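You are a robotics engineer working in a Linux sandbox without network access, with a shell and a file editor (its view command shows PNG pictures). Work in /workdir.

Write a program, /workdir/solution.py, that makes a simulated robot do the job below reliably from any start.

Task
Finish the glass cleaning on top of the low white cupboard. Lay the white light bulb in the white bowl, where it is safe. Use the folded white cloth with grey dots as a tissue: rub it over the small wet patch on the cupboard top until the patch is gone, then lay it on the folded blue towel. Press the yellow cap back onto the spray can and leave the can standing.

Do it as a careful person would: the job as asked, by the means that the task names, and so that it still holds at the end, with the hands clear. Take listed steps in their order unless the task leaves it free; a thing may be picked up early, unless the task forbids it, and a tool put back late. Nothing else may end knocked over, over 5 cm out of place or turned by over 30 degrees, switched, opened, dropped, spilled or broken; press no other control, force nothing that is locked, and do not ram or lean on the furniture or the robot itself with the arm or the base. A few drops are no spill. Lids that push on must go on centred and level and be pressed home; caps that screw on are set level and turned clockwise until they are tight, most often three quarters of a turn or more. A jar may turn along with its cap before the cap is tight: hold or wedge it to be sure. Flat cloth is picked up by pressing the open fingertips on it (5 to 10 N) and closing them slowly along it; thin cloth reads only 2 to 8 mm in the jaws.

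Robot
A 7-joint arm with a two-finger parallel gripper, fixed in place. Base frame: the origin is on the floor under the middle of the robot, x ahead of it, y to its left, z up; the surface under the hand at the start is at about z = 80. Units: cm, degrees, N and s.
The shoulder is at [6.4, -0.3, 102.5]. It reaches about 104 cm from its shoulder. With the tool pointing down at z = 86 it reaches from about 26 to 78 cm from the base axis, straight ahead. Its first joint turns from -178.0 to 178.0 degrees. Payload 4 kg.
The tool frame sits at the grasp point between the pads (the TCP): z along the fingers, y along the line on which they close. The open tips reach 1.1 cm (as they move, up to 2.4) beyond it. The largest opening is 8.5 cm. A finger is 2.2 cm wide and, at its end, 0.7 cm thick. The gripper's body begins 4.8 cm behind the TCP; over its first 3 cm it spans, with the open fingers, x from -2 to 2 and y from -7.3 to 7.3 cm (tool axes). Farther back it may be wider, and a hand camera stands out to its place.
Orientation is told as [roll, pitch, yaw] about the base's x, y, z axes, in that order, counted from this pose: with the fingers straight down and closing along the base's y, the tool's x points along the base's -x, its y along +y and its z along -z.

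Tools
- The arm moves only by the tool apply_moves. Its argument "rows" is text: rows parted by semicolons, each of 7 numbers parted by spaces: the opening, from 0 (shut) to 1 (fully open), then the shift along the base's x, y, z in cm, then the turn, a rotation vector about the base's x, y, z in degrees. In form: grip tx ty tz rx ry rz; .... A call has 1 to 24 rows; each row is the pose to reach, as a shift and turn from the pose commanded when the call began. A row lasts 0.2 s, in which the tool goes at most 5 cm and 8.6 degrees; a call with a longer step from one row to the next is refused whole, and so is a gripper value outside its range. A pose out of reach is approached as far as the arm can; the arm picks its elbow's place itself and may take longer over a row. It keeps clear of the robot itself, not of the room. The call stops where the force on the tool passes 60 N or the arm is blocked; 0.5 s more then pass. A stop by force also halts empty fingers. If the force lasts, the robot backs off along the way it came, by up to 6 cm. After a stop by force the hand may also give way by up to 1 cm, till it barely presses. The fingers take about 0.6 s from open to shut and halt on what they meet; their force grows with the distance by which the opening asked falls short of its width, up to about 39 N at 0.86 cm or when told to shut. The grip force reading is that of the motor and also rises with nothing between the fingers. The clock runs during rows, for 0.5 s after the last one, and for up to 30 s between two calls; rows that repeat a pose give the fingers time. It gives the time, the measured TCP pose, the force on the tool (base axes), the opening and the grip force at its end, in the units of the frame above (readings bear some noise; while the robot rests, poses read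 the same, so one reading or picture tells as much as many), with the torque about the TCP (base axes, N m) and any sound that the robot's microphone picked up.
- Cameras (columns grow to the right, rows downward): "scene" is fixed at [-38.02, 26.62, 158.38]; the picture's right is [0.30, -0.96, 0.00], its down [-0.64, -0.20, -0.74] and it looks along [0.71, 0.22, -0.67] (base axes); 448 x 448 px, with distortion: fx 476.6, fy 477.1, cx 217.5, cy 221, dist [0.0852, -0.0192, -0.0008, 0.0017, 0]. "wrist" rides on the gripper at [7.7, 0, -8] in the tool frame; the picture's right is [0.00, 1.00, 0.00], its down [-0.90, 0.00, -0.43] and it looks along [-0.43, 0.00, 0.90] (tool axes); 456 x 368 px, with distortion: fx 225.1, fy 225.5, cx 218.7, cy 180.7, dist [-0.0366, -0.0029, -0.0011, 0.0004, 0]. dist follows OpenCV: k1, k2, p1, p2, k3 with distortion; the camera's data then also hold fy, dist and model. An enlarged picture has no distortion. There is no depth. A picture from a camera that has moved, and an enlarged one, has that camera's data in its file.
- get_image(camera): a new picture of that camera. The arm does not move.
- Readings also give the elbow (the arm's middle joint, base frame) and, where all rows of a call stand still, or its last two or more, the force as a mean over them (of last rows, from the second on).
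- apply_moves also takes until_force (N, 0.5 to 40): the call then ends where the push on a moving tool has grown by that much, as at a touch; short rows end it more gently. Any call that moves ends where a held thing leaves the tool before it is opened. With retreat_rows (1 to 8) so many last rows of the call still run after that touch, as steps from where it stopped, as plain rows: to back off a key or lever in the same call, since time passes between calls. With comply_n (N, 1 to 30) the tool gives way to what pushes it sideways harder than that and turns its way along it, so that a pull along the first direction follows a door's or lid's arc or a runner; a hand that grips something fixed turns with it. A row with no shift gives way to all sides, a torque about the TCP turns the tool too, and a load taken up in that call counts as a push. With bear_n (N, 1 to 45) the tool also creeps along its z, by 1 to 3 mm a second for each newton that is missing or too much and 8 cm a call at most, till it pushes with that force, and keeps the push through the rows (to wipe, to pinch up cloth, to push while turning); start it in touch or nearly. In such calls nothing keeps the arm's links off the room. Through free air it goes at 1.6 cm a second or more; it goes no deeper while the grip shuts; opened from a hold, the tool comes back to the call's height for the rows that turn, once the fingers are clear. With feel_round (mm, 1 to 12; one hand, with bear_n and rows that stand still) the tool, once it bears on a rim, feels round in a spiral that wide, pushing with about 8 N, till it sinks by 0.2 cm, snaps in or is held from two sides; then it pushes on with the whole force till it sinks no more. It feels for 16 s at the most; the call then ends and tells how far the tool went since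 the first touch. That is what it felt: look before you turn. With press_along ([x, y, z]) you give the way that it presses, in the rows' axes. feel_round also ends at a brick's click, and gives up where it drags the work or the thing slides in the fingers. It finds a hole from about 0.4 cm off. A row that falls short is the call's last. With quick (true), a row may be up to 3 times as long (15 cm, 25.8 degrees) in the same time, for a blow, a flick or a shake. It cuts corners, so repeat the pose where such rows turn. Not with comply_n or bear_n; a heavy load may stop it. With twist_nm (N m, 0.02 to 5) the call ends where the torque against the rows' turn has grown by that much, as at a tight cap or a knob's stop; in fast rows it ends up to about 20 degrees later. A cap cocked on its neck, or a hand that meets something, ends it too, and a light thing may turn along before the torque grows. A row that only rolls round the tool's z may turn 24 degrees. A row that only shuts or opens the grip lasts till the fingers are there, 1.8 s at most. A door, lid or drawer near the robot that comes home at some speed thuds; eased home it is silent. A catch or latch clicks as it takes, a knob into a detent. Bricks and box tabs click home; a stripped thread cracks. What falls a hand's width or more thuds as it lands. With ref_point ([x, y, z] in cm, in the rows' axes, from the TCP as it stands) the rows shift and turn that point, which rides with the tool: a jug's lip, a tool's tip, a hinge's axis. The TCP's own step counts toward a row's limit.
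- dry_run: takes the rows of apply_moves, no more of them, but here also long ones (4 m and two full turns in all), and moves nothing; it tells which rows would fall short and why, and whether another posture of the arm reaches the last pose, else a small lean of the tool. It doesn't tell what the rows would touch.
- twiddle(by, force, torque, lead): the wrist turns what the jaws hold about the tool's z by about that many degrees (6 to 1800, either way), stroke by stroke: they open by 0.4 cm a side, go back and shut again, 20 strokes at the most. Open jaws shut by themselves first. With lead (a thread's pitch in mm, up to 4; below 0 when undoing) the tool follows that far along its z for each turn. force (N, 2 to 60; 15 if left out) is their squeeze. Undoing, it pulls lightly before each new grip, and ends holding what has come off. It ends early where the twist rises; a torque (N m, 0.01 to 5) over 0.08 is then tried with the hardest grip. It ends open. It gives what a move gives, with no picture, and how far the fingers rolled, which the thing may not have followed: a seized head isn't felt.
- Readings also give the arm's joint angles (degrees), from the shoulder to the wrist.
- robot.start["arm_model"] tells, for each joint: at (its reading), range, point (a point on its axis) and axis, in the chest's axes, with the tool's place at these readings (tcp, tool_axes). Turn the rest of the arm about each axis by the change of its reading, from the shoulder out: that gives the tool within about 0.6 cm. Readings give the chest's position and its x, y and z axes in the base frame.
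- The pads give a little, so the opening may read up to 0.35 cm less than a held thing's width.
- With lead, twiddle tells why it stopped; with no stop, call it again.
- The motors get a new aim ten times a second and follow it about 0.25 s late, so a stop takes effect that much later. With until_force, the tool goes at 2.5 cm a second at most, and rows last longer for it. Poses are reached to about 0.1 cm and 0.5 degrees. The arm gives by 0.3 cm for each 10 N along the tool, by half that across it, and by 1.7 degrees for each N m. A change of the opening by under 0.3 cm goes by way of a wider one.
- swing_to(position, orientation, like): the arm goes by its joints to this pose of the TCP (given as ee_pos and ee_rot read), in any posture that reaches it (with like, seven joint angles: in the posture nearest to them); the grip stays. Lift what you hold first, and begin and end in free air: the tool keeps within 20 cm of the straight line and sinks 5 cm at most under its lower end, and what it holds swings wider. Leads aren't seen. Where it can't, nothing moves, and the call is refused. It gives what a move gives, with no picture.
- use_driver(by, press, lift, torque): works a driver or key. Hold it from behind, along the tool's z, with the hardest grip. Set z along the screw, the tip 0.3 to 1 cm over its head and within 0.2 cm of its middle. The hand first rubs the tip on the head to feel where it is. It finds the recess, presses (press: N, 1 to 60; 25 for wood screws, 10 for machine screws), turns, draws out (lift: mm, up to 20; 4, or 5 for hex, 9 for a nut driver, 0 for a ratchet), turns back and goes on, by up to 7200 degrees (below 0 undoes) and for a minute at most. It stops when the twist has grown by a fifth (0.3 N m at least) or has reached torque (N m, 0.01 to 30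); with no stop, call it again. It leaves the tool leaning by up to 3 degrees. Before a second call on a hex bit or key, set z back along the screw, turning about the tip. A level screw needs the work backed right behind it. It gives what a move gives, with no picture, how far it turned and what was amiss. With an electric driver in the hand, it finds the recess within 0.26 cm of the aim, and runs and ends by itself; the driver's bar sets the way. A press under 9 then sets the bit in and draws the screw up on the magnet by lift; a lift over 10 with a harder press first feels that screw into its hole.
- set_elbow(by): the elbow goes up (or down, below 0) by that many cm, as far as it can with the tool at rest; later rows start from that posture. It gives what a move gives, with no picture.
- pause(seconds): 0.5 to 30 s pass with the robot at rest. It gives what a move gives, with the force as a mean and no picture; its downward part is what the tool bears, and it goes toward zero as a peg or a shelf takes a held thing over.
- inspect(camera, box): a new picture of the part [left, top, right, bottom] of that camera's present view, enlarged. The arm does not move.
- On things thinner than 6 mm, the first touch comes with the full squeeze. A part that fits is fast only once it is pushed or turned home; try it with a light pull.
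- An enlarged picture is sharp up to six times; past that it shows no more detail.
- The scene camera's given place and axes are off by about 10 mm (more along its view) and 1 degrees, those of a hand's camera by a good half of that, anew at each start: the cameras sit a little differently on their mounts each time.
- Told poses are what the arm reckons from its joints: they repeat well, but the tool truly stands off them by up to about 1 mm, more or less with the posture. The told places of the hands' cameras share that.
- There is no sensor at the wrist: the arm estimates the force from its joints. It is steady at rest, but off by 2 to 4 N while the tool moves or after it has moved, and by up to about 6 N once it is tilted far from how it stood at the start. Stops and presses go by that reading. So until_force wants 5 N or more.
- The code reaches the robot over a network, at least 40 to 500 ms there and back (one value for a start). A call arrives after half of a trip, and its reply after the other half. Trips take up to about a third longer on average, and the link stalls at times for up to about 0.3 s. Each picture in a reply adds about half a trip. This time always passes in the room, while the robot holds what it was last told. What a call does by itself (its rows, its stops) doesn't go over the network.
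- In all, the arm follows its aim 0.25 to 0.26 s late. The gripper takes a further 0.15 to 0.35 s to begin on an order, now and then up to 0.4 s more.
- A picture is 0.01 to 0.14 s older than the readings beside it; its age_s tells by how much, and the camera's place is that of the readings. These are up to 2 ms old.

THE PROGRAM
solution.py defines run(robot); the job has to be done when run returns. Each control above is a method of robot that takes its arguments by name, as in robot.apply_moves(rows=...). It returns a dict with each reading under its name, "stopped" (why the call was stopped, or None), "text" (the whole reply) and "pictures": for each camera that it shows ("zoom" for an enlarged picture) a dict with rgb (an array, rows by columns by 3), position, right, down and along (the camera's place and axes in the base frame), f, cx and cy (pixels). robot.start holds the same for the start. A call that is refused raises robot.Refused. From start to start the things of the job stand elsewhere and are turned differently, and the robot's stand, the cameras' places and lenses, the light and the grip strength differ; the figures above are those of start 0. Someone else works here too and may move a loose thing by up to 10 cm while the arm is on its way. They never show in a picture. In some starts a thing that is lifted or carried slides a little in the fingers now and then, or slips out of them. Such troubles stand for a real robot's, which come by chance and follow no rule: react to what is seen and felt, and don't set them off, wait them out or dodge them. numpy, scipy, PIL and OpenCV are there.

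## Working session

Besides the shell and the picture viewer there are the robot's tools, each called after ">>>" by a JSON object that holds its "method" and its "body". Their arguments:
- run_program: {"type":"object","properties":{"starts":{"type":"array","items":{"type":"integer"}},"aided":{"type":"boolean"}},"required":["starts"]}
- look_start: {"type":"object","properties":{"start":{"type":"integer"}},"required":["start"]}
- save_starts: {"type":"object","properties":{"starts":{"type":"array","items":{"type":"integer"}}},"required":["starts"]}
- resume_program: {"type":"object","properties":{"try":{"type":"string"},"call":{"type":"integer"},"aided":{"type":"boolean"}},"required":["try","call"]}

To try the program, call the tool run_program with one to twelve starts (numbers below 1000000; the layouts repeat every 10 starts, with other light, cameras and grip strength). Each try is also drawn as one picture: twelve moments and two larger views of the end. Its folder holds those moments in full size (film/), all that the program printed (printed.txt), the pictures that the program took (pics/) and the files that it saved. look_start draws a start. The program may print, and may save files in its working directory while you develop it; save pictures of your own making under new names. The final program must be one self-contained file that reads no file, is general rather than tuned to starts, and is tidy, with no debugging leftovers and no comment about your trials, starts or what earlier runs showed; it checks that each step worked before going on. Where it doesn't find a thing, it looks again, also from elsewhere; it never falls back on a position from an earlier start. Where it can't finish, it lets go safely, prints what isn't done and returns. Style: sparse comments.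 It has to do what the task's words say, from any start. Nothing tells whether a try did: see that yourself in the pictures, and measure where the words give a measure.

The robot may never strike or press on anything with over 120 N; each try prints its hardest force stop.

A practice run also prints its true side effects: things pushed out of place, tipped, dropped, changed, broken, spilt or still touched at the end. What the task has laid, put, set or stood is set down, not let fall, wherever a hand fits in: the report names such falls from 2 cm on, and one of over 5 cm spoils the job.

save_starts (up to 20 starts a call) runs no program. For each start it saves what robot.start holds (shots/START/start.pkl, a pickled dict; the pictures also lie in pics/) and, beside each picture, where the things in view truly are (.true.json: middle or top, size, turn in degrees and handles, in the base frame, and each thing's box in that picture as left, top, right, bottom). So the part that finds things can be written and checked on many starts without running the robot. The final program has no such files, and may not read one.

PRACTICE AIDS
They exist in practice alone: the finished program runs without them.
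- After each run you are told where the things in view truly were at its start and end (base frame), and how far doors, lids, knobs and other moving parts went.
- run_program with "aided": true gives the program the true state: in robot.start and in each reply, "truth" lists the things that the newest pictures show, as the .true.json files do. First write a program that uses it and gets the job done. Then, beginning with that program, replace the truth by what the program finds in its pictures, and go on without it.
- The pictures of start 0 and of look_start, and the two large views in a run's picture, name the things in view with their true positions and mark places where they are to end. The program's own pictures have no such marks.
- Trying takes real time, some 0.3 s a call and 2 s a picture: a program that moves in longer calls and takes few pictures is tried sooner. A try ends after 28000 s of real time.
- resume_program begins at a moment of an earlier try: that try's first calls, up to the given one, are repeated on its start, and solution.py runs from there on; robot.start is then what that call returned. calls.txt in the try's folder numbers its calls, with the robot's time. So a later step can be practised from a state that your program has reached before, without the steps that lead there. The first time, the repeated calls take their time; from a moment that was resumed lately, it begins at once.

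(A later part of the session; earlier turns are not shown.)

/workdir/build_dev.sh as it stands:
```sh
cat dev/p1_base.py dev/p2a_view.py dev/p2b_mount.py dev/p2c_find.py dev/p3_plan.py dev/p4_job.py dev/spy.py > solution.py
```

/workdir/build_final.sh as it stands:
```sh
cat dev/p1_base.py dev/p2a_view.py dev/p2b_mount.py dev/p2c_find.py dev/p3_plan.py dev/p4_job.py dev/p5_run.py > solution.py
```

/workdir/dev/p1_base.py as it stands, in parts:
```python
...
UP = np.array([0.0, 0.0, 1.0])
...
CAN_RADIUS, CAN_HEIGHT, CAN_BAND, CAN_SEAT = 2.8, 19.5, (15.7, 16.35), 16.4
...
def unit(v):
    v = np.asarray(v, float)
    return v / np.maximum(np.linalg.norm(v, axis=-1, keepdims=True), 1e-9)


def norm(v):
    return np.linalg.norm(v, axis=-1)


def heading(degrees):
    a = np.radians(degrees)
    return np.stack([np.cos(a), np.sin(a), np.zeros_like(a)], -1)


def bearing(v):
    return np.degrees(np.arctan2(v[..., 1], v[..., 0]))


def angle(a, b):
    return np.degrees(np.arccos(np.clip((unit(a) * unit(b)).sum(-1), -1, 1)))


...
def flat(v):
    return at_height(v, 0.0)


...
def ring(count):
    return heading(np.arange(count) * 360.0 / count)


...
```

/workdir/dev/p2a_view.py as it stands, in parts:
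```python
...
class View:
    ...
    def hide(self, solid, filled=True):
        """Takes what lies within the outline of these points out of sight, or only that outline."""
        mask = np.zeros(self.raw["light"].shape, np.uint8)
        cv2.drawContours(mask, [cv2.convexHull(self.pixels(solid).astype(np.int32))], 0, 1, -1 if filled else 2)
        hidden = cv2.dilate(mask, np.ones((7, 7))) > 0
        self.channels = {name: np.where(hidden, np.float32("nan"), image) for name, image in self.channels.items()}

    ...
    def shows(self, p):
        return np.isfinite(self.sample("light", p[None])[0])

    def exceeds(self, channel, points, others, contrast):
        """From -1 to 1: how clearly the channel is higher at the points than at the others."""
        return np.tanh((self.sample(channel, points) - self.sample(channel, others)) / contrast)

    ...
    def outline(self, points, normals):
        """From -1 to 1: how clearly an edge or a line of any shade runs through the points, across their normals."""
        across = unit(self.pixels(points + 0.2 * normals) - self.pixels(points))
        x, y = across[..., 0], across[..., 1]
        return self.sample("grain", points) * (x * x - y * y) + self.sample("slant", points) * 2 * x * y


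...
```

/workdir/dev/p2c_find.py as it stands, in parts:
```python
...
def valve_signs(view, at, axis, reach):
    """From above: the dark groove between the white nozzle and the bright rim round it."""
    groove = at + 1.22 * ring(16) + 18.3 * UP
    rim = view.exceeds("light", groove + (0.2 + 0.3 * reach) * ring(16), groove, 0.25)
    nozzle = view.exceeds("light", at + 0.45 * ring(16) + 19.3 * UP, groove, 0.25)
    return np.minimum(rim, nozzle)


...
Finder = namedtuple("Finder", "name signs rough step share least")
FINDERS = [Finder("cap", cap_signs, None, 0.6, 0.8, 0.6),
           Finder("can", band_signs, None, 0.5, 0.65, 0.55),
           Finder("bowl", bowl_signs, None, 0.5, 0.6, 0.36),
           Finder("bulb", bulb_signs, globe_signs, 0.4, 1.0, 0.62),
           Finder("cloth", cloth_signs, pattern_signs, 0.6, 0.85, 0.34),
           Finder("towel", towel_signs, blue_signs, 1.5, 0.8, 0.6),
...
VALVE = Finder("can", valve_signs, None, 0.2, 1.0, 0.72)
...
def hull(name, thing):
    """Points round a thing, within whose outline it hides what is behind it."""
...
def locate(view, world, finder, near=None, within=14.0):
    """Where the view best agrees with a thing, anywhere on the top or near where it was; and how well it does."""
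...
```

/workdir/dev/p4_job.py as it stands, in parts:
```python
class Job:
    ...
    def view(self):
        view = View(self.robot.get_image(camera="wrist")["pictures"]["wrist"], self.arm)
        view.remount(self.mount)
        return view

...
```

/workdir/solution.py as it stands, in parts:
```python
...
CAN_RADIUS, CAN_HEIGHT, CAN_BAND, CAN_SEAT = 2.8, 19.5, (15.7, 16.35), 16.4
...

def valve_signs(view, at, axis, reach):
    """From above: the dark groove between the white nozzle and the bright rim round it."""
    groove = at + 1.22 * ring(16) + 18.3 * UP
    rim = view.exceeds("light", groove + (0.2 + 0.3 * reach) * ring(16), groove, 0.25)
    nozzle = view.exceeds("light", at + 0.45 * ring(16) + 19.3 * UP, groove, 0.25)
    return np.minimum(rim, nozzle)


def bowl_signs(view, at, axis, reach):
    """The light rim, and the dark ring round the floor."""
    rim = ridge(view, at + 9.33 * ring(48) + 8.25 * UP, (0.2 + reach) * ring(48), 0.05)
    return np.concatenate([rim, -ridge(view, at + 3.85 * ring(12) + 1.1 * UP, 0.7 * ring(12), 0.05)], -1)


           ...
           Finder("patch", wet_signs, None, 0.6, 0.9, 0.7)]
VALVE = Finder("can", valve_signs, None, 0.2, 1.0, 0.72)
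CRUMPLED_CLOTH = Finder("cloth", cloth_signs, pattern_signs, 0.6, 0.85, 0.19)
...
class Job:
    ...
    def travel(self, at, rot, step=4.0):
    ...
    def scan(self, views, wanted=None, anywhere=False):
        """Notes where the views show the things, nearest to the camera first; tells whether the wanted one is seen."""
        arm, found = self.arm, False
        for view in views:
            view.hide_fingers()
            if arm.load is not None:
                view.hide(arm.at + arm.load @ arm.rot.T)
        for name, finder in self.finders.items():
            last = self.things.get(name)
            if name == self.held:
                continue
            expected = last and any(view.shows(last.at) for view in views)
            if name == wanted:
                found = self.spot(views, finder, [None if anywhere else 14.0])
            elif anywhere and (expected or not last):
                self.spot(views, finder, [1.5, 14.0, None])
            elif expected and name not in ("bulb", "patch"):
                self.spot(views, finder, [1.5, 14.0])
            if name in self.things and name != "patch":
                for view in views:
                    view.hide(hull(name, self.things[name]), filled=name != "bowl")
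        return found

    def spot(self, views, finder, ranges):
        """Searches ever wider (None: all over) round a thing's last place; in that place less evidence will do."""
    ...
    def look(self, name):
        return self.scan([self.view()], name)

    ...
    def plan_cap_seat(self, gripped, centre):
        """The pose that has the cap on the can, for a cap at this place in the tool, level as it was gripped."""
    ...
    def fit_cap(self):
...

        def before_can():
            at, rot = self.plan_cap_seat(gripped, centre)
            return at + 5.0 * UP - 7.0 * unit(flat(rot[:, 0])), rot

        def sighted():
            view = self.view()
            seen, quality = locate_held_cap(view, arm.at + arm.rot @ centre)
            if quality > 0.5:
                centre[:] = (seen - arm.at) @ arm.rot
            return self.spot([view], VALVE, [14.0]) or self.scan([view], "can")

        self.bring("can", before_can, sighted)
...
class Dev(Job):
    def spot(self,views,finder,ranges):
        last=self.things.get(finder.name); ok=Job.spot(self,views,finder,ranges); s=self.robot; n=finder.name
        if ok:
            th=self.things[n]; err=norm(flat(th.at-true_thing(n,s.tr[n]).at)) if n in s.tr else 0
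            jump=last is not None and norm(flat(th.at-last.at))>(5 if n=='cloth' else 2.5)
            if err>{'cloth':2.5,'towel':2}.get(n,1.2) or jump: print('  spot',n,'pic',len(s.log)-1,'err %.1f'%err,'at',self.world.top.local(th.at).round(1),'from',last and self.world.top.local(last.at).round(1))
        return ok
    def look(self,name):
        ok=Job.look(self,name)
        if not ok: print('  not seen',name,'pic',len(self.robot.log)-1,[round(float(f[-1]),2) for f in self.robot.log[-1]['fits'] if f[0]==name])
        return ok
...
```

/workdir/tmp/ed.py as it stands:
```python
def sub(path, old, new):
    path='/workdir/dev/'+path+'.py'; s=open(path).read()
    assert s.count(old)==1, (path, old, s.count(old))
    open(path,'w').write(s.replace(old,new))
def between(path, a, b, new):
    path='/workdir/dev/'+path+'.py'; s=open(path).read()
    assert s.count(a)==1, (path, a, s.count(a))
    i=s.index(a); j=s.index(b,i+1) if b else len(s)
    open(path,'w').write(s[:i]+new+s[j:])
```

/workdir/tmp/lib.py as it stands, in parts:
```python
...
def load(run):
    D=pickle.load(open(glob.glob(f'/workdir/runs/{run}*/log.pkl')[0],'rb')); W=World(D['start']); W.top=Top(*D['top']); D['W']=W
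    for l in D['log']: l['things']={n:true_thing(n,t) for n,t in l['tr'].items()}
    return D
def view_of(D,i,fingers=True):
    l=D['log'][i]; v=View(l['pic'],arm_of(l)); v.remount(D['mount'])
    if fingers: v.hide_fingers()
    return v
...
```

View /workdir/tmp/a.png

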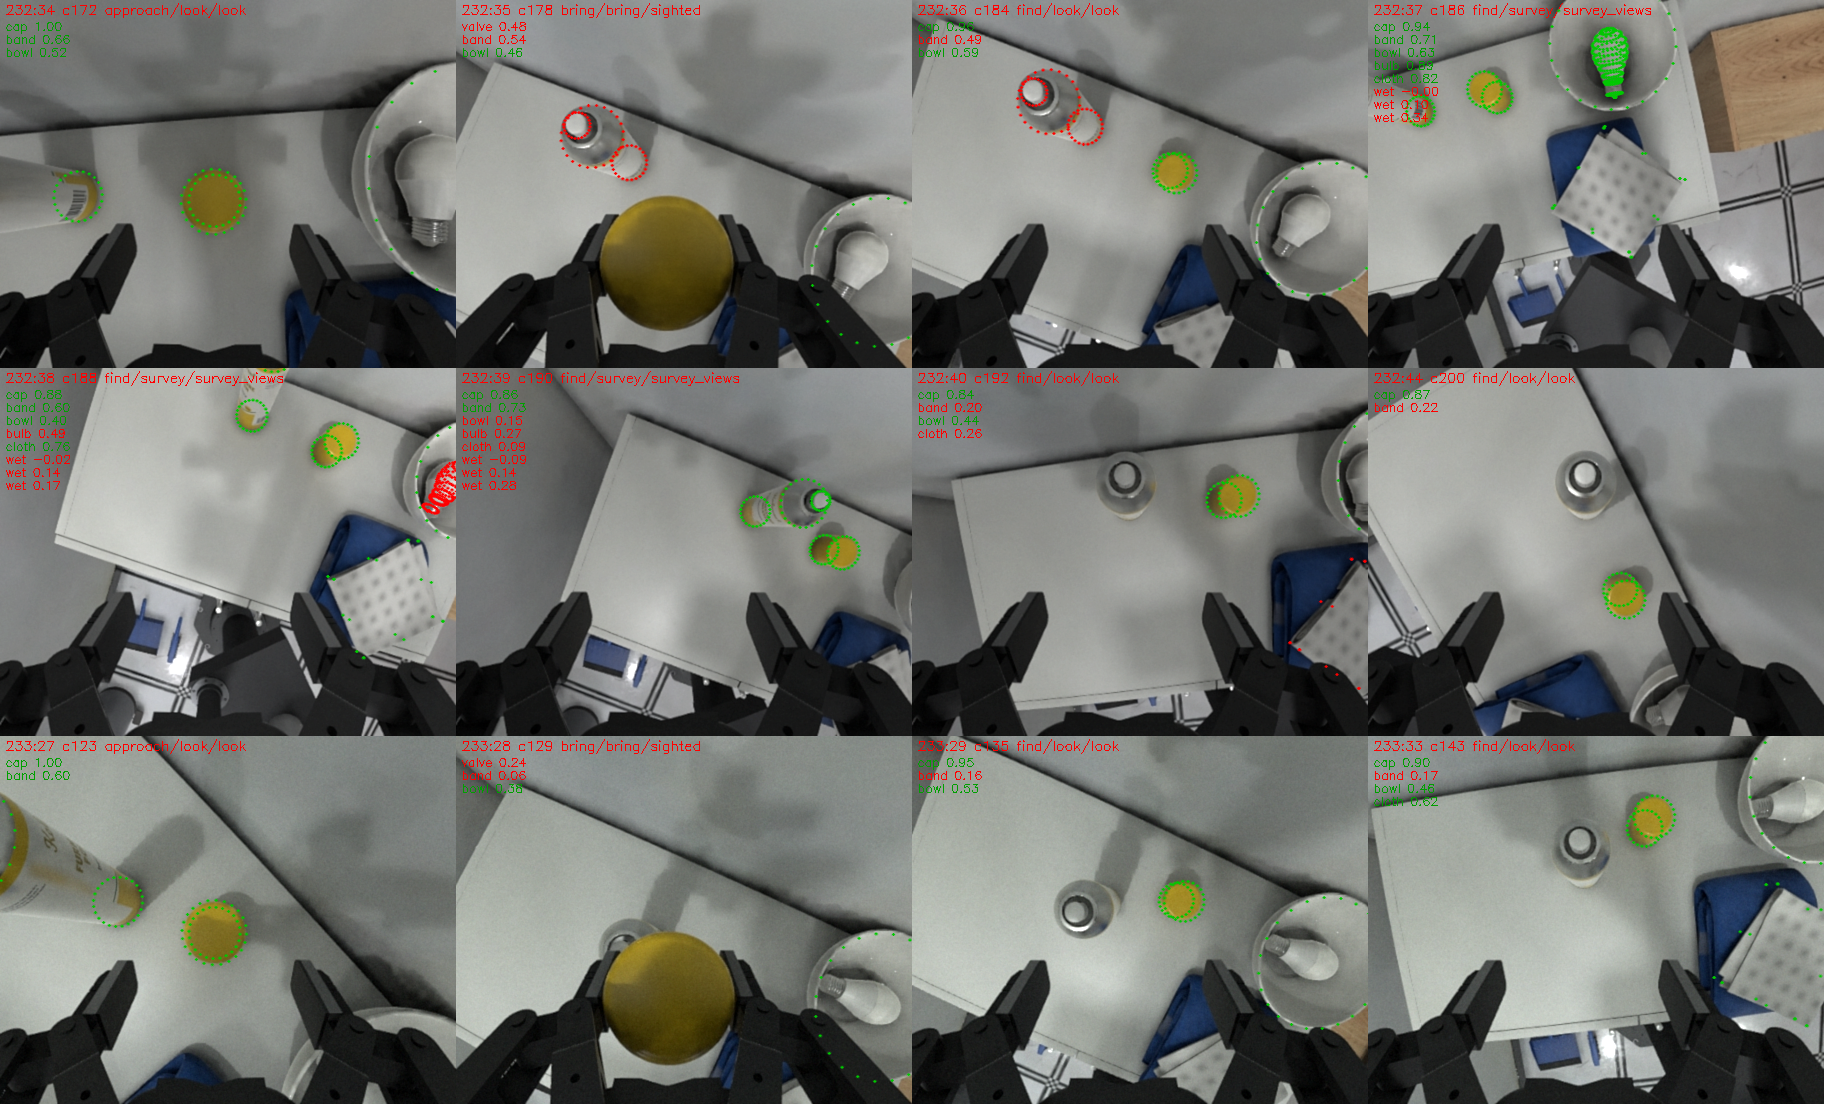

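```bash
cd /workdir && export OMP_NUM_THREADS=1 && cat > tmp/c1.py <<'EOF'
exec(open('/workdir/tmp/lib.py').read())
def valve2(view, at, axis, reach):
    near = heading(bearing(view.at - at) + np.linspace(-90.0, 90.0, 11))
    groove = at + 1.22 * near + 18.3 * UP
    rim = view.exceeds("light", groove + (0.2 + 0.3 * reach) * near, groove, 0.25)
    nozzle = view.exceeds("light", at + 0.45 * near + 19.3 * UP, groove, 0.25)
    sh = view.outline(at + CAN_RADIUS*ring(12) + 16.35*UP, ring(12))
    return np.concatenate([np.minimum(rim, nozzle), sh],-1)
def valve3(view, at, axis, reach):
    return np.concatenate([valve_signs(view,at,axis,reach), view.outline(at + CAN_RADIUS*ring(16) + 16.35*UP, ring(16))],-1)
F={'valve':VALVE,'v2':Finder('can',valve2,None,0.25,1.0,0.6),'v3':Finder('can',valve3,None,0.25,1.0,0.6),'band':FINDERS[1]}
out=[]
for run in ['026_start232','026_start233','026_start238','026_start239','026_start230','026_start231','026_start234','026_start237']:
    D=load(run); W=D['W']
    for i,l in enumerate(D['log'][:50]):
        if 'can' not in l['things'] or i<2: continue
        t=l['things']['can']; v=view_of(D,i)
        if 'cap' in l['things'] and norm(flat(l['things']['cap'].at-t.at))<2.5: continue
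        top=t.at+18.3*UP
        vis=v.shows(top); ang=float(angle(v.at-top,UP)); d=norm(v.at-top)
        row=[]
        for k,f in F.items():
            th,q=locate(v,W,f,t,14.0); row+= [q,norm(th.at-t.at)]
        out.append([vis,ang,d]+row+[run[-3:],i])
pickle.dump(out,open('/workdir/tmp/c1.pkl','wb'))
for r in sorted([r for r in out if r[0]],key=lambda r:r[1]): print('%3.0f d%3.0f'%(r[1],r[2]),' | '.join('%.2f %4.1f'%(r[3+2*k],r[4+2*k]) for k in range(4)),r[-2:])
for k,n in enumerate(F): print(n,'false max',sorted([round(float(r[3+2*k]),2) for r in out if r[4+2*k]>1.5])[-6:])
EOF
time python3 tmp/c1.py | awk 'NR%2==0 || /false/'
```

```text
 11 d 18 0.93  0.2 | 0.87  0.2 | 0.87  0.2 | 0.25  0.2 ['239', 36]
 11 d 18 0.93  0.2 | 0.86  0.2 | 0.87  0.2 | 0.24  0.2 ['239', 45]
 12 d 18 0.93  0.2 | 0.86  0.1 | 0.85  0.1 | 0.22  0.1 ['239', 32]
 12 d 19 0.92  0.1 | 0.90  0.1 | 0.89  0.1 | 0.22  0.0 ['232', 44]
 12 d 19 0.92  0.1 | 0.86  0.1 | 0.86  0.1 | 0.18  0.1 ['232', 45]
 13 d 18 0.93  0.2 | 0.88  0.1 | 0.82  0.1 | 0.26  0.1 ['237', 31]
 13 d 19 0.92  0.1 | 0.77  0.1 | 0.78  0.1 | 0.44 13.4 ['233', 42]
 13 d 19 0.92  0.0 | 0.84  0.0 | 0.86  0.0 | 0.36 13.3 ['233', 47]
 13 d 19 0.92  0.1 | 0.76  0.1 | 0.76  0.1 | 0.44 13.4 ['233', 33]
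 13 d 17 0.96  0.1 | 0.90  0.1 | 0.87  0.1 | 0.48  9.7 ['238', 43]
 13 d 19 0.93  0.1 | 0.93  0.1 | 0.92  0.1 | 0.49 12.3 ['233', 29]
 15 d 20 0.91  0.1 | 0.91  0.0 | 0.87  0.1 | 0.05  8.0 ['234', 35]
 16 d 18 0.93  0.0 | 0.91  0.0 | 0.92  0.0 | 0.50  9.8 ['238', 35]
 18 d 18 0.88  0.2 | 0.81  0.2 | 0.78  0.2 | 0.10  6.5 ['231', 29]
 21 d 19 0.77  0.3 | 0.83  0.2 | 0.72  0.3 | 0.40  0.1 ['239', 28]
 22 d 18 0.71  0.3 | 0.85  0.2 | 0.64  0.3 | 0.26  8.6 ['239', 27]
 23 d 26 0.57  0.4 | 0.84  0.3 | 0.66  0.3 | 0.48  0.2 ['239', 33]
 24 d 26 0.61  0.4 | 0.86  0.3 | 0.72  0.3 | 0.51  0.1 ['239', 4]
 27 d 19 0.58  0.2 | 0.77  0.2 | 0.58  0.2 | 0.63  0.1 ['237', 30]
 27 d 28 0.50  0.3 | 0.70  0.2 | 0.55  0.2 | 0.57  0.1 ['233', 35]
 28 d 27 0.51  0.3 | 0.90  0.3 | 0.70  0.3 | 0.56  0.2 ['239', 29]
 28 d 27 0.48  0.3 | 0.89  0.3 | 0.69  0.3 | 0.58  0.2 ['239', 47]
 30 d 28 0.51  0.3 | 0.80  0.3 | 0.63  0.3 | 0.72  0.2 ['232', 4]
 30 d 29 0.48  0.4 | 0.75  0.2 | 0.54  0.2 | 0.63  0.1 ['233', 40]
 30 d 29 0.50  0.3 | 0.78  0.2 | 0.57  0.2 | 0.63  0.1 ['233', 31]
 32 d 29 0.50  0.2 | 0.73  0.2 | 0.59  0.2 | 0.73  0.1 ['232', 39]
 32 d 27 0.53  0.3 | 0.81  0.3 | 0.63  0.3 | 0.64  0.1 ['238', 41]
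 32 d 22 0.51  0.2 | 0.79  0.2 | 0.60  0.2 | 0.67  0.0 ['234', 34]
 35 d 30 0.50  0.1 | 0.67  0.2 | 0.45  0.1 | 0.79  0.2 ['231', 3]
 35 d 28 0.48  0.2 | 0.71  0.3 | 0.50  0.2 | 0.65  0.1 ['238', 46]
 35 d 28 0.47  0.3 | 0.67  0.2 | 0.49  0.2 | 0.65  0.1 ['238', 37]
 36 d 29 0.46  0.4 | 0.58  0.4 | 0.40  0.4 | 0.74  0.1 ['239', 34]
 37 d 32 0.59  0.4 | 0.71  0.5 | 0.58  0.4 | 0.59  0.1 ['234', 4]
 39 d 32 0.49  0.2 | 0.66  0.2 | 0.49  0.2 | 0.79  0.1 ['232', 42]
 40 d 30 0.55  0.3 | 0.69  0.4 | 0.54  0.4 | 0.76  0.2 ['238', 47]
 41 d 31 0.58  0.5 | 0.66  0.5 | 0.59  0.5 | 0.75  0.4 ['238', 4]
 47 d 34 0.51  0.2 | 0.60  0.2 | 0.55  0.2 | 0.88  0.2 ['238', 2]
 51 d 12 0.26  3.0 | 0.33  0.4 | 0.32  0.4 | 0.77  0.1 ['234', 33]
 51 d 13 0.33  3.1 | 0.30  0.2 | 0.25  0.2 | 0.83  0.1 ['234', 30]
 82 d 43 0.12 13.5 | 0.25  1.5 | 0.25  1.5 | 0.93  0.7 ['233', 22]
 82 d 43 0.16 13.9 | 0.32  5.0 | 0.31  4.9 | 0.92  0.9 ['230', 21]
 82 d 47 0.11  1.5 | 0.26  2.0 | 0.26  5.8 | 0.92  0.8 ['233', 21]
 83 d 50 0.09  1.8 | 0.28  4.9 | 0.28  4.9 | 0.90  1.2 ['232', 29]
 83 d 48 0.12 13.6 | 0.28  6.6 | 0.28  5.8 | 0.92  0.8 ['230', 35]
 83 d 46 0.11 13.4 | 0.31  5.2 | 0.28  5.3 | 0.93  0.5 ['239', 20]
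 84 d 49 0.09  1.4 | 0.26  5.3 | 0.29  5.1 | 0.89  1.3 ['231', 22]
valve false max [0.32, 0.32, 0.32, 0.32, 0.33, 0.33]
v2 false max [0.35, 0.35, 0.35, 0.37, 0.38, 0.38]
v3 false max [0.34, 0.34, 0.35, 0.35, 0.37, 0.37]
band false max [0.72, 0.72, 0.72, 0.73, 0.73, 0.76]
real	2m28.227s
user	2m8.203s
sys	0m0.501s
```

```bash
cd /workdir && export OMP_NUM_THREADS=1 && cat > tmp/c2.py <<'EOF'
exec(open('/workdir/tmp/lib.py').read())
def valve2(view, at, axis, reach):
    near = heading(bearing(view.at - at) + np.linspace(-90.0, 90.0, 11))
    groove = at + 1.22 * near + 18.3 * UP
    rim = view.exceeds("light", groove + (0.2 + 0.3 * reach) * near, groove, 0.25)
    nozzle = view.exceeds("light", at + 0.45 * near + 19.3 * UP, groove, 0.25)
    sh = view.outline(at + CAN_RADIUS*ring(12) + 16.35*UP, ring(12))
    return np.concatenate([np.minimum(rim, nozzle), sh],-1)
F={'valve':VALVE,'v2':Finder('can',valve2,None,0.2,1.0,0.6)}
out=[]
for p in sorted(glob.glob('/workdir/runs/02[0-5]*/log.pkl'))+sorted(glob.glob('/workdir/runs/01[6-9]*/log.pkl')):
    run=p.split('/')[-2]
    try: D=load(run)
    except Exception as e: continue
    W=D['W']
    for i,l in enumerate(D['log']):
        if 'sighted' not in l['tag'] or not 5.4<l['w']<5.72 or 'can' not in l['things'] or l['pos'][2]<102: continue
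        t=l['things']['can']; v=view_of(D,i)
        if 'cap' in l['things']: v.hide(hull('cap',l['things']['cap']))
        row=[]
        for k,f in F.items():
            th,q=locate(v,W,f,t,14.0); d=(th.at-t.at); a=unit(flat(v.tool[1][:,0])); row+= [q,d@a,d@np.cross(UP,a)]
        out.append(row); print(run,i,np.round(row,2),flush=True)
o=np.array(out); print(o.mean(0),o.std(0),o.min(0),o.max(0))
EOF
time python3 tmp/c2.py
```

```text
023_start210 39 [0.46 0.27 0.07 0.5  0.13 0.07]
023_start211 67 [ 0.86  0.12 -0.06  0.77  0.09 -0.07]
023_start212 79 [ 0.92  0.05 -0.07  0.86  0.   -0.06]
023_start214 96 [ 0.91  0.17 -0.04  0.89  0.14 -0.02]
023_start215 40 [0.92 0.04 0.01 0.78 0.03 0.01]
023_start217 42 [ 0.87  0.06 -0.01  0.79 -0.   -0.03]
025_start219 28 [ 0.94  0.04 -0.09  0.82  0.01 -0.06]
025_start224 43 [0.9  0.07 0.03 0.88 0.01 0.04]
018_start50 26 [ 0.92  0.06  0.    0.84 -0.02  0.04]
018_start53 41 [ 0.92  0.08  0.07  0.82 -0.02  0.08]
[ 0.86  0.1  -0.01  0.8   0.04  0.  ] [0.14 0.07 0.05 0.1  0.06 0.05] [ 0.46  0.04 -0.09  0.5  -0.02 -0.07] [0.94 0.27 0.07 0.89 0.14 0.08]
real	0m7.156s
user	0m4.792s
sys	0m1.120s
```

```bash
cd /workdir && cp -r dev dev_bak3 && cat > tmp/e1.py <<'EOF'
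import sys; sys.path.insert(0,'/workdir/tmp')
from ed import *
between('p2c_find','def valve_signs','def bowl_signs','''def valve_signs(view, at, axis, reach):
    """From above: the dark groove between the white nozzle and the bright rim, and the edge of the shoulder."""
    near = heading(bearing(view.at - at) + np.linspace(-90.0, 90.0, 11))
    groove = at + 1.22 * near + 18.3 * UP
    rim = view.exceeds("light", groove + (0.2 + 0.3 * reach) * near, groove, 0.25)
    nozzle = view.exceeds("light", at + 0.45 * near + 19.3 * UP, groove, 0.25)
    shoulder = view.outline(at + CAN_RADIUS * ring(12) + 16.35 * UP, ring(12))
    return np.concatenate([np.minimum(rim, nozzle), shoulder], -1)


''')
sub('p2c_find','VALVE = Finder("can", valve_signs, None, 0.2, 1.0, 0.72)','VALVE = Finder("can", valve_signs, None, 0.2, 1.0, 0.55)')
sub('p4_job','''                found = self.spot(views, finder, [None if anywhere else 14.0])
''','''                ranges = [None if anywhere else 14.0]
                found = (name == "can" and self.spot(views, VALVE, ranges)) or self.spot(views, finder, ranges)
''')
sub('p4_job','''            return self.spot([view], VALVE, [14.0]) or self.scan([view], "can")
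''','''            if self.scan([view], "can"):
                return True
            self.travel(*before_can(16.0))
            return self.look("can")
''')
sub('p4_job','''        def before_can():
            at, rot = self.plan_cap_seat(gripped, centre)
            return at + 5.0 * UP - 7.0 * unit(flat(rot[:, 0])), rot
''','''        def before_can(back=7.0):
            at, rot = self.plan_cap_seat(gripped, centre)
            return at + 5.0 * UP - back * unit(flat(rot[:, 0])), rot
''')
EOF
python3 tmp/e1.py && grep -n "CAN_BAND" dev/p*.py; sh build_dev.sh && cat dev/x_shift.py >> solution.py
```

```text
dev/p1_base.py:37:CAN_RADIUS, CAN_HEIGHT, CAN_BAND, CAN_SEAT = 2.8, 19.5, (15.7, 16.35), 16.4
```

>>> {"method": "run_program", "body": {"starts": [232,233,238,239], "aided": true}}

```text
start 232: the program ran to its end; ended at 434 s after 192 calls; force stops 0; side effects: none; picture: runs/027_start232/film.png
truly, at the start (base frame, cm): light bulb middle [10.8, 84.4, 82.9], turned 39.0 degrees; serving bowl middle [52.5, 39.8, 84.0], turned -135.0 degrees; folded cleaning cloth middle [14.7, 48.2, 81.0], turned 69.0 degrees; folded hand towel middle [33.2, 29.0, 82.7], turned -135.0 degrees; furniture polish can middle [27.7, 66.5, 89.7], turned -104.0 degrees; lid middle [37.5, 54.5, 82.6], turned -135.0 degrees
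truly, at the end (base frame, cm): light bulb middle [52.1, 39.2, 84.0], turned 51.0 degrees; serving bowl middle [52.5, 39.8, 84.0], turned -135.0 degrees; folded cleaning cloth middle [33.6, 27.2, 86.5], turned 88.0 degrees; folded hand towel middle [32.5, 29.4, 82.7], turned -139.0 degrees; furniture polish can middle [27.7, 66.4, 89.7], turned -104.0 degrees; lid middle [27.7, 66.4, 99.0], turned -103.0 degrees
truly, parts that move: left low cupboard door turns from 0 (shut) to 108 (open) degrees: 0 at the start, 0 to 0 on the way, 0 at the end; right low cupboard door turns from 0 (shut) to 108 (open) degrees: 0 at the start, 0 to 0 on the way, 0 at the end
find_top ok call 11 pic 5 t 18.5 cpu 11
   {'cap': [32.9, 36.4], 'can': [34.6, 51.6], 'bowl': [33.4, 15.2], 'bulb': [38.0, 76.2], 'cloth': [12.6, 47.5], 'towel': [12.3, 20.6], 'patch': [14.8, 65.9]}
  SHIFT bulb [37.6 76.  82.9] -> [32.4 70.8 82.9] call 13
  spot bulb pic 6 err 0.3 at [37.7 76.3 82.9] from [32.4 70.8 82.9]
stow_bulb ok call 30 pic 10 t 66.5 cpu 6
  SHIFT cloth [12.7 47.8 80. ] -> [14.3 54.8 80. ] call 32
  spot cloth pic 11 err 0.1 at [13.4 57.9 80. ] from [14.8 65.9 80. ]
  spot cloth pic 15 err 0.2 at [12.6 53.  80. ] from [11. 48. 80.]
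wipe ok call 81 pic 18 t 186.5 cpu 4
  spot cloth pic 20 err 0.1 at [ 9.2 60.1 80. ] from [ 4.9 66.4 80. ]
  SHIFT towel [11.7 20.3 80. ] -> [15.7 25.3 80. ] call 113
lay_cloth: the towel is not where it was seen
   call 115 ['lay_cloth:1332', 'bring:1602', 'bring:1049'] [ 32.2   33.39 102.  ] 2.05
  MOVED cloth [2.9, 61.0, 83.6] 115.0 -> [1.8, 59.9, 81.0] 115.0 0 call 121 hand [0.55, 49.3, 112.04]
  spot towel pic 24 err 0.9 at [11.9 20.4 80. ] from [15.7 25.3 80. ]
  spot cloth pic 25 err 0.2 at [11.7 65.1 80. ] from [ 5.2 66.6 80. ]
  MOVED cloth [33.6, 27.8, 87.8] 88.0 -> [33.6, 27.2, 86.5] 88.0 0 call 160 hand [26.51, 15.53, 97.33]
lay_cloth ok call 164 pic 31 t 395.6 cpu 9
  SHIFT cap [33.1 36.3 82.6] -> [28.9 41.  82.6] call 167
  spot cap pic 33 err 0.1 at [33.1 36.2 82.6] from [28.9 41.  82.6]
  SHIFT can [34.6 51.6 80. ] -> [36.2 44.7 80. ] call 175
  spot can pic 35 err 0.1 at [34.7 51.8 80. ] from [36.2 44.7 80. ]
  call 183 snap stopped in row 12: the force on the tool changed by as much  [27.66, 66.41, 99.35] 5.68 
fit_cap ok call 186 pic 38 t 426.8 cpu 1
done

start 233: the program ran to its end; ended at 340 s after 153 calls; force stops 0; side effects: none; picture: runs/027_start233/film.png
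truly, at the start (base frame, cm): light bulb middle [12.1, 77.4, 82.9], turned -47.0 degrees; serving bowl middle [52.5, 46.9, 84.0], turned -135.0 degrees; folded cleaning cloth middle [16.3, 54.5, 81.0], turned -135.0 degrees; folded hand towel middle [33.2, 36.1, 82.7], turned -135.0 degrees; furniture polish can middle [26.4, 64.5, 89.7], turned 141.0 degrees
truly, at the end (base frame, cm): light bulb middle [52.3, 47.0, 83.8], turned -46.0 degrees; serving bowl middle [52.5, 46.9, 84.0], turned -135.0 degrees; folded cleaning cloth middle [32.6, 34.3, 86.5], turned -179.0 degrees; folded hand towel middle [33.2, 36.1, 82.7], turned -135.0 degrees; furniture polish can middle [26.4, 64.5, 89.7], turned 141.0 degrees; lid middle [26.4, 64.5, 99.0], turned -165.0 degrees
truly, parts that move: left low cupboard door turns from 0 (shut) to 108 (open) degrees: 0 at the start, 0 to 0 on the way, 0 at the end; right low cupboard door turns from 0 (shut) to 108 (open) degrees: 0 at the start, 0 to 0 on the way, 0 at the end
find_top ok call 10 pic 5 t 14.8 cpu 12
   {'cap': [32.6, 36.5], 'can': [26.9, 46.2], 'bowl': [33.0, 15.3], 'bulb': [26.0, 63.5], 'cloth': [12.8, 44.1], 'towel': [11.7, 21.5], 'patch': [14.5, 66.0]}
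  SHIFT bulb [26.2 63.3 82.9] -> [24.7 73.  82.9] call 12
  spot bulb pic 6 err 0.4 at [26.3 63.1 82.9] from [24.7 73.  82.9]
stow_bulb ok call 29 pic 10 t 67.3 cpu 7
  SHIFT cloth [12.9 46.3 80. ] -> [14.3 53.5 80. ] call 31
  spot cloth pic 11 err 0.0 at [13.4 58.5 80. ] from [14.5 66.  80. ]
  spot cloth pic 15 err 0.2 at [12.2 53.6 80. ] from [11. 48. 80.]
wipe ok call 81 pic 18 t 190.5 cpu 3
  spot cloth pic 20 err 0.3 at [ 6.2 60.6 80. ] from [ 4.6 67.  80. ]
  SHIFT towel [11.2 21.4 80. ] -> [ 9.9 17.  80. ] call 108
  MOVED cloth [32.7, 34.6, 88.2] 179.0 -> [32.6, 34.3, 86.5] -179.0 0 call 117 hand [26.07, 22.27, 97.31]
lay_cloth ok call 121 pic 25 t 293.3 cpu 5
  SHIFT cap [32.9 36.4 82.6] -> [36.7 41.  82.6] call 124
  spot cap pic 27 err 0.1 at [32.9 36.3 82.6] from [36.7 41.  82.6]
  SHIFT can [27.1 46.2 80. ] -> [33.9 45.2 80. ] call 134
  spot can pic 30 err 0.0 at [27.2 46.3 80. ] from [33.9 45.2 80. ]
  call 144 snap stopped in row 12: the force on the tool changed by as much  [26.46, 64.5, 99.28] 5.6 
fit_cap ok call 147 pic 33 t 332.8 cpu 2
done

start 238: the program ran to its end; ended at 447 s after 191 calls; force stops 0; side effects: none; picture: runs/027_start238/film.png
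truly, at the start (base frame, cm): light bulb middle [27.6, 69.1, 82.9], turned 50.0 degrees; serving bowl middle [52.5, 39.8, 84.0], turned -135.0 degrees; folded cleaning cloth middle [13.7, 49.5, 81.0], turned -35.0 degrees; folded hand towel middle [33.2, 29.0, 82.7], turned -135.0 degrees; furniture polish can middle [28.9, 57.9, 89.7], turned -87.0 degrees
truly, at the end (base frame, cm): light bulb middle [52.3, 39.5, 83.8], turned 65.0 degrees; serving bowl middle [52.5, 39.8, 84.0], turned -135.0 degrees; folded cleaning cloth middle [34.0, 27.5, 86.5], turned -7.0 degrees; folded hand towel middle [33.2, 29.0, 82.7], turned -135.0 degrees; furniture polish can middle [28.9, 57.9, 89.7], turned -87.0 degrees; lid middle [28.9, 57.9, 99.0], turned -177.0 degrees
truly, parts that move: left low cupboard door turns from 0 (shut) to 108 (open) degrees: 0 at the start, 0 to 0 on the way, 0 at the end; right low cupboard door turns from 0 (shut) to 108 (open) degrees: 0 at the start, 0 to 0 on the way, 0 at the end
find_top ok call 10 pic 5 t 18.2 cpu 11
   {'cap': [33.0, 36.3], 'can': [29.2, 44.5], 'bowl': [33.3, 15.0], 'bulb': [38.8, 53.4], 'cloth': [14.6, 50.1], 'towel': [12.0, 21.0], 'patch': [14.6, 66.0]}
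  SHIFT bulb [38.5 53.6 82.9] -> [34.1 58.5 82.9] call 12
  spot bulb pic 6 err 0.4 at [38.5 53.4 82.9] from [34.1 58.5 82.9]
stow_bulb ok call 29 pic 10 t 73.2 cpu 12
  SHIFT cloth [12.3 49.5 80. ] -> [17.3 47.2 80. ] call 31
  spot cloth pic 15 err 0.2 at [11.9 53.1 80. ] from [11. 48. 80.]
wipe ok call 81 pic 18 t 196.7 cpu 4
  spot cloth pic 20 err 0.1 at [ 8.8 60.1 80. ] from [ 4.9 66.2 80. ]
  refused after call 109 swing_to it found no way there; nothing moved {'position': [-10.0, 45.0, 112.0], 'orientation': [76.0, 0.0, 61.0], 'like': [71.0, 10.0, 0.0, 100.0, 85.0, -75.0, 60.0]} [ 55.  18. -50.  81.   8.  68.  17.]
  SHIFT towel [11.5 20.4 80. ] -> [10.1 25.7 80. ] call 114
lay_cloth: the towel is not where it was seen
   call 116 ['lay_cloth:1332', 'bring:1602', 'bring:1049'] [ 27.94  29.52 102.1 ] 2.04
  spot towel pic 24 err 0.6 at [11.3 20.7 80. ] from [10.1 25.7 80. ]
  spot cloth pic 25 err 0.2 at [12.2 63.5 80. ] from [ 5.6 66.3 80. ]
  MOVED cloth [34.6, 28.1, 89.1] -7.0 -> [34.0, 27.5, 86.5] -7.0 0 call 154 hand [25.2, 15.42, 97.29]
lay_cloth ok call 158 pic 30 t 399.7 cpu 8
  SHIFT cap [32.9 36.1 82.6] -> [37.  37.9 82.6] call 161
  spot cap pic 32 err 0.3 at [32.5 35.9 82.6] from [37.  37.9 82.6]
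  SHIFT can [29.2 44.5 80. ] -> [36.6 44.4 80. ] call 171
  spot can pic 35 err 0.2 at [29.3 44.7 80. ] from [36.6 44.4 80. ]
  call 181 snap stopped in row 9: the force on the tool changed by as much a [28.94, 57.93, 99.28] 5.68 
fit_cap ok call 184 pic 38 t 438.8 cpu 2
done

start 239: the program ran to its end; ended at 408 s after 176 calls; force stops 0; side effects: none; picture: runs/027_start239/film.png
truly, at the start (base frame, cm): light bulb middle [75.1, 50.2, 82.9], turned 56.0 degrees; serving bowl middle [70.3, -9.0, 84.0], turned 180.0 degrees; folded cleaning cloth middle [50.6, 23.0, 81.0], turned -83.0 degrees; folded hand towel middle [49.0, -3.0, 82.7], turned 180.0 degrees; furniture polish can middle [68.5, 29.4, 89.7], turned 79.0 degrees; lid middle [70.0, 12.0, 82.6], turned 180.0 degrees
truly, at the end (base frame, cm): light bulb middle [69.9, -9.1, 83.8], turned 60.0 degrees; serving bowl middle [70.3, -9.0, 84.0], turned 180.0 degrees; folded cleaning cloth middle [48.1, -2.9, 86.5], turned -127.0 degrees; folded hand towel middle [48.6, -2.5, 82.7], turned 177.0 degrees; furniture polish can middle [68.4, 29.3, 89.7], turned 79.0 degrees; lid middle [68.4, 29.3, 99.0], turned -155.0 degrees
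truly, parts that move: left low cupboard door turns from 0 (shut) to 108 (open) degrees: 0 at the start, 0 to 0 on the way, 0 at the end; right low cupboard door turns from 0 (shut) to 108 (open) degrees: 0 at the start, 0 to 0 on the way, 0 at the end
find_top ok call 11 pic 5 t 19.9 cpu 12
   {'cap': [32.7, 36.5], 'can': [31.3, 53.9], 'bowl': [33.2, 15.0], 'bulb': [39.3, 76.6], 'cloth': [15.6, 47.8], 'towel': [12.3, 20.9], 'patch': [14.5, 66.1]}
  SHIFT bulb [39.4 76.4 82.9] -> [35.6 68.3 82.9] call 13
  spot bulb pic 6 err 0.2 at [39.3 76.6 82.9] from [35.6 68.3 82.9]
stow_bulb ok call 30 pic 10 t 70.3 cpu 7
  SHIFT cloth [13.3 47.6 80. ] -> [21.4 44.1 80. ] call 32
  spot cloth pic 11 err 0.2 at [ 7.4 53.6 80. ] from [15. 50. 80.]
wipe ok call 77 pic 17 t 179.4 cpu 3
  spot cloth pic 19 err 0.3 at [ 6.1 61.  80. ] from [ 4.8 66.5 80. ]
  SHIFT towel [11.8 21.6 80. ] -> [ 9.7 28.8 80. ] call 96
lay_cloth: the towel is not where it was seen
   call 98 ['lay_cloth:1332', 'bring:1602', 'bring:1049'] [ 44.98   3.97 102.12] 2.04
  MOVED cloth [50.5, 35.8, 83.5] -118.0 -> [49.6, 35.7, 81.0] -116.0 0 call 103 hand [40.26, 28.85, 87.87]
  spot cloth pic 21 err 1.8 at [13.8 58.9 80. ] from [ 6.1 61.  80. ]
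  spot towel pic 21 err 0.7 at [11.1 21.4 80. ] from [ 9.7 28.8 80. ]
  MOVED cloth [48.9, -2.8, 89.5] -128.0 -> [48.1, -2.9, 86.5] -127.0 0 call 144 hand [33.66, -6.69, 97.38]
lay_cloth ok call 148 pic 28 t 366.4 cpu 8
  SHIFT cap [32.8 36.4 82.6] -> [28.9 44.9 82.6] call 151
  spot cap pic 30 err 0.3 at [32.9 36.2 82.6] from [28.9 44.9 82.6]
  SHIFT can [31.2 53.8 80. ] -> [30.7 60.9 80. ] call 159
  spot can pic 32 err 0.2 at [31.6 53.8 80. ] from [30.7 60.9 80. ]
  call 167 snap stopped in row 12: the force on the tool changed by as much  [68.45, 29.33, 99.24] 5.68 
fit_cap ok call 170 pic 35 t 401.2 cpu 2
done
```

```bash
cd /workdir && python3 - <<'EOF'
import sys; sys.path.insert(0,'/workdir/tmp')
from ed import *
sub('p1_base','CAN_RADIUS, CAN_HEIGHT, CAN_BAND, CAN_SEAT = 2.8, 19.5, (15.7, 16.35), 16.4','CAN_RADIUS, CAN_HEIGHT, CAN_SEAT = 2.8, 19.5, 16.4')
EOF
sh build_final.sh && python3 - <<'EOF'
import ast,re,collections
s=open('/workdir/solution.py').read(); t=ast.parse(s)
words=collections.Counter(re.findall(r'[A-Za-z_][A-Za-z_0-9]*',s))
defs=set()
for n in ast.walk(t):
    if isinstance(n,(ast.FunctionDef,ast.ClassDef)): defs.add(n.name)
    if isinstance(n,ast.Name) and isinstance(n.ctx,ast.Store): defs.add(n.id)
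    if isinstance(n,ast.Attribute) and isinstance(n.ctx,ast.Store): defs.add(n.attr)
    if isinstance(n,ast.alias): defs.add(n.asname or n.name)
    if isinstance(n,ast.arg): defs.add(n.arg)
print('once:',[d for d in defs if words[d]<2])
for f in ast.walk(t):
    if isinstance(f,ast.FunctionDef):
        st={n.id for n in ast.walk(f) if isinstance(n,ast.Name) and isinstance(n.ctx,ast.Store)}|{a.arg for a in f.args.args}
        ld={n.id for n in ast.walk(f) if isinstance(n,ast.Name) and isinstance(n.ctx,ast.Load)}
        if st-ld-{'_','self'}: print(f.name,st-ld-{'_','self'})
for i,l in enumerate(s.split('\n'),1):
    if len(l)>120: print(i,len(l),l.strip()[:80])
print(len(s.split('\n')))
EOF
python3 -m pyflakes solution.py 2>&1 | head
```

```text
once: []
blue_signs {'reach', 'axis'}
cap_signs {'axis'}
band_signs {'axis'}
valve_signs {'axis'}
bowl_signs {'axis'}
pattern_signs {'reach', 'axis'}
cloth_signs {'reach'}
globe_signs {'axis'}
wet_signs {'reach', 'axis'}
327 125 points = at_height(shoulder + (outline + half - np.pad(trials[:, None, 1:], [(0,
333 121 trials = grid(bearing(towel) + np.arange(-75.0, 76.0, 3.0), np.arange(-45.0, -8.
334 121 trials = trials[(np.abs((towel @ turn(UP, trials[:, 0]))[:, :2] + trials[:, 1:] 
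335 128 fits = [climb(score, guess, [1.5, 1.0, 1.5], [1.2] * 3 + [0.8] * 3 + [0.5] * 6) 
818 121 ways = (self.world.route(arm.pose, (at, rot), shape, (self.held,), loaded, room)
1066 127 for short, (width, aside) in itertools.product((0.2, 0.6), ((OPEN, 0), (7.4, 0),
1522
python3.13: No module named pyflakes
```

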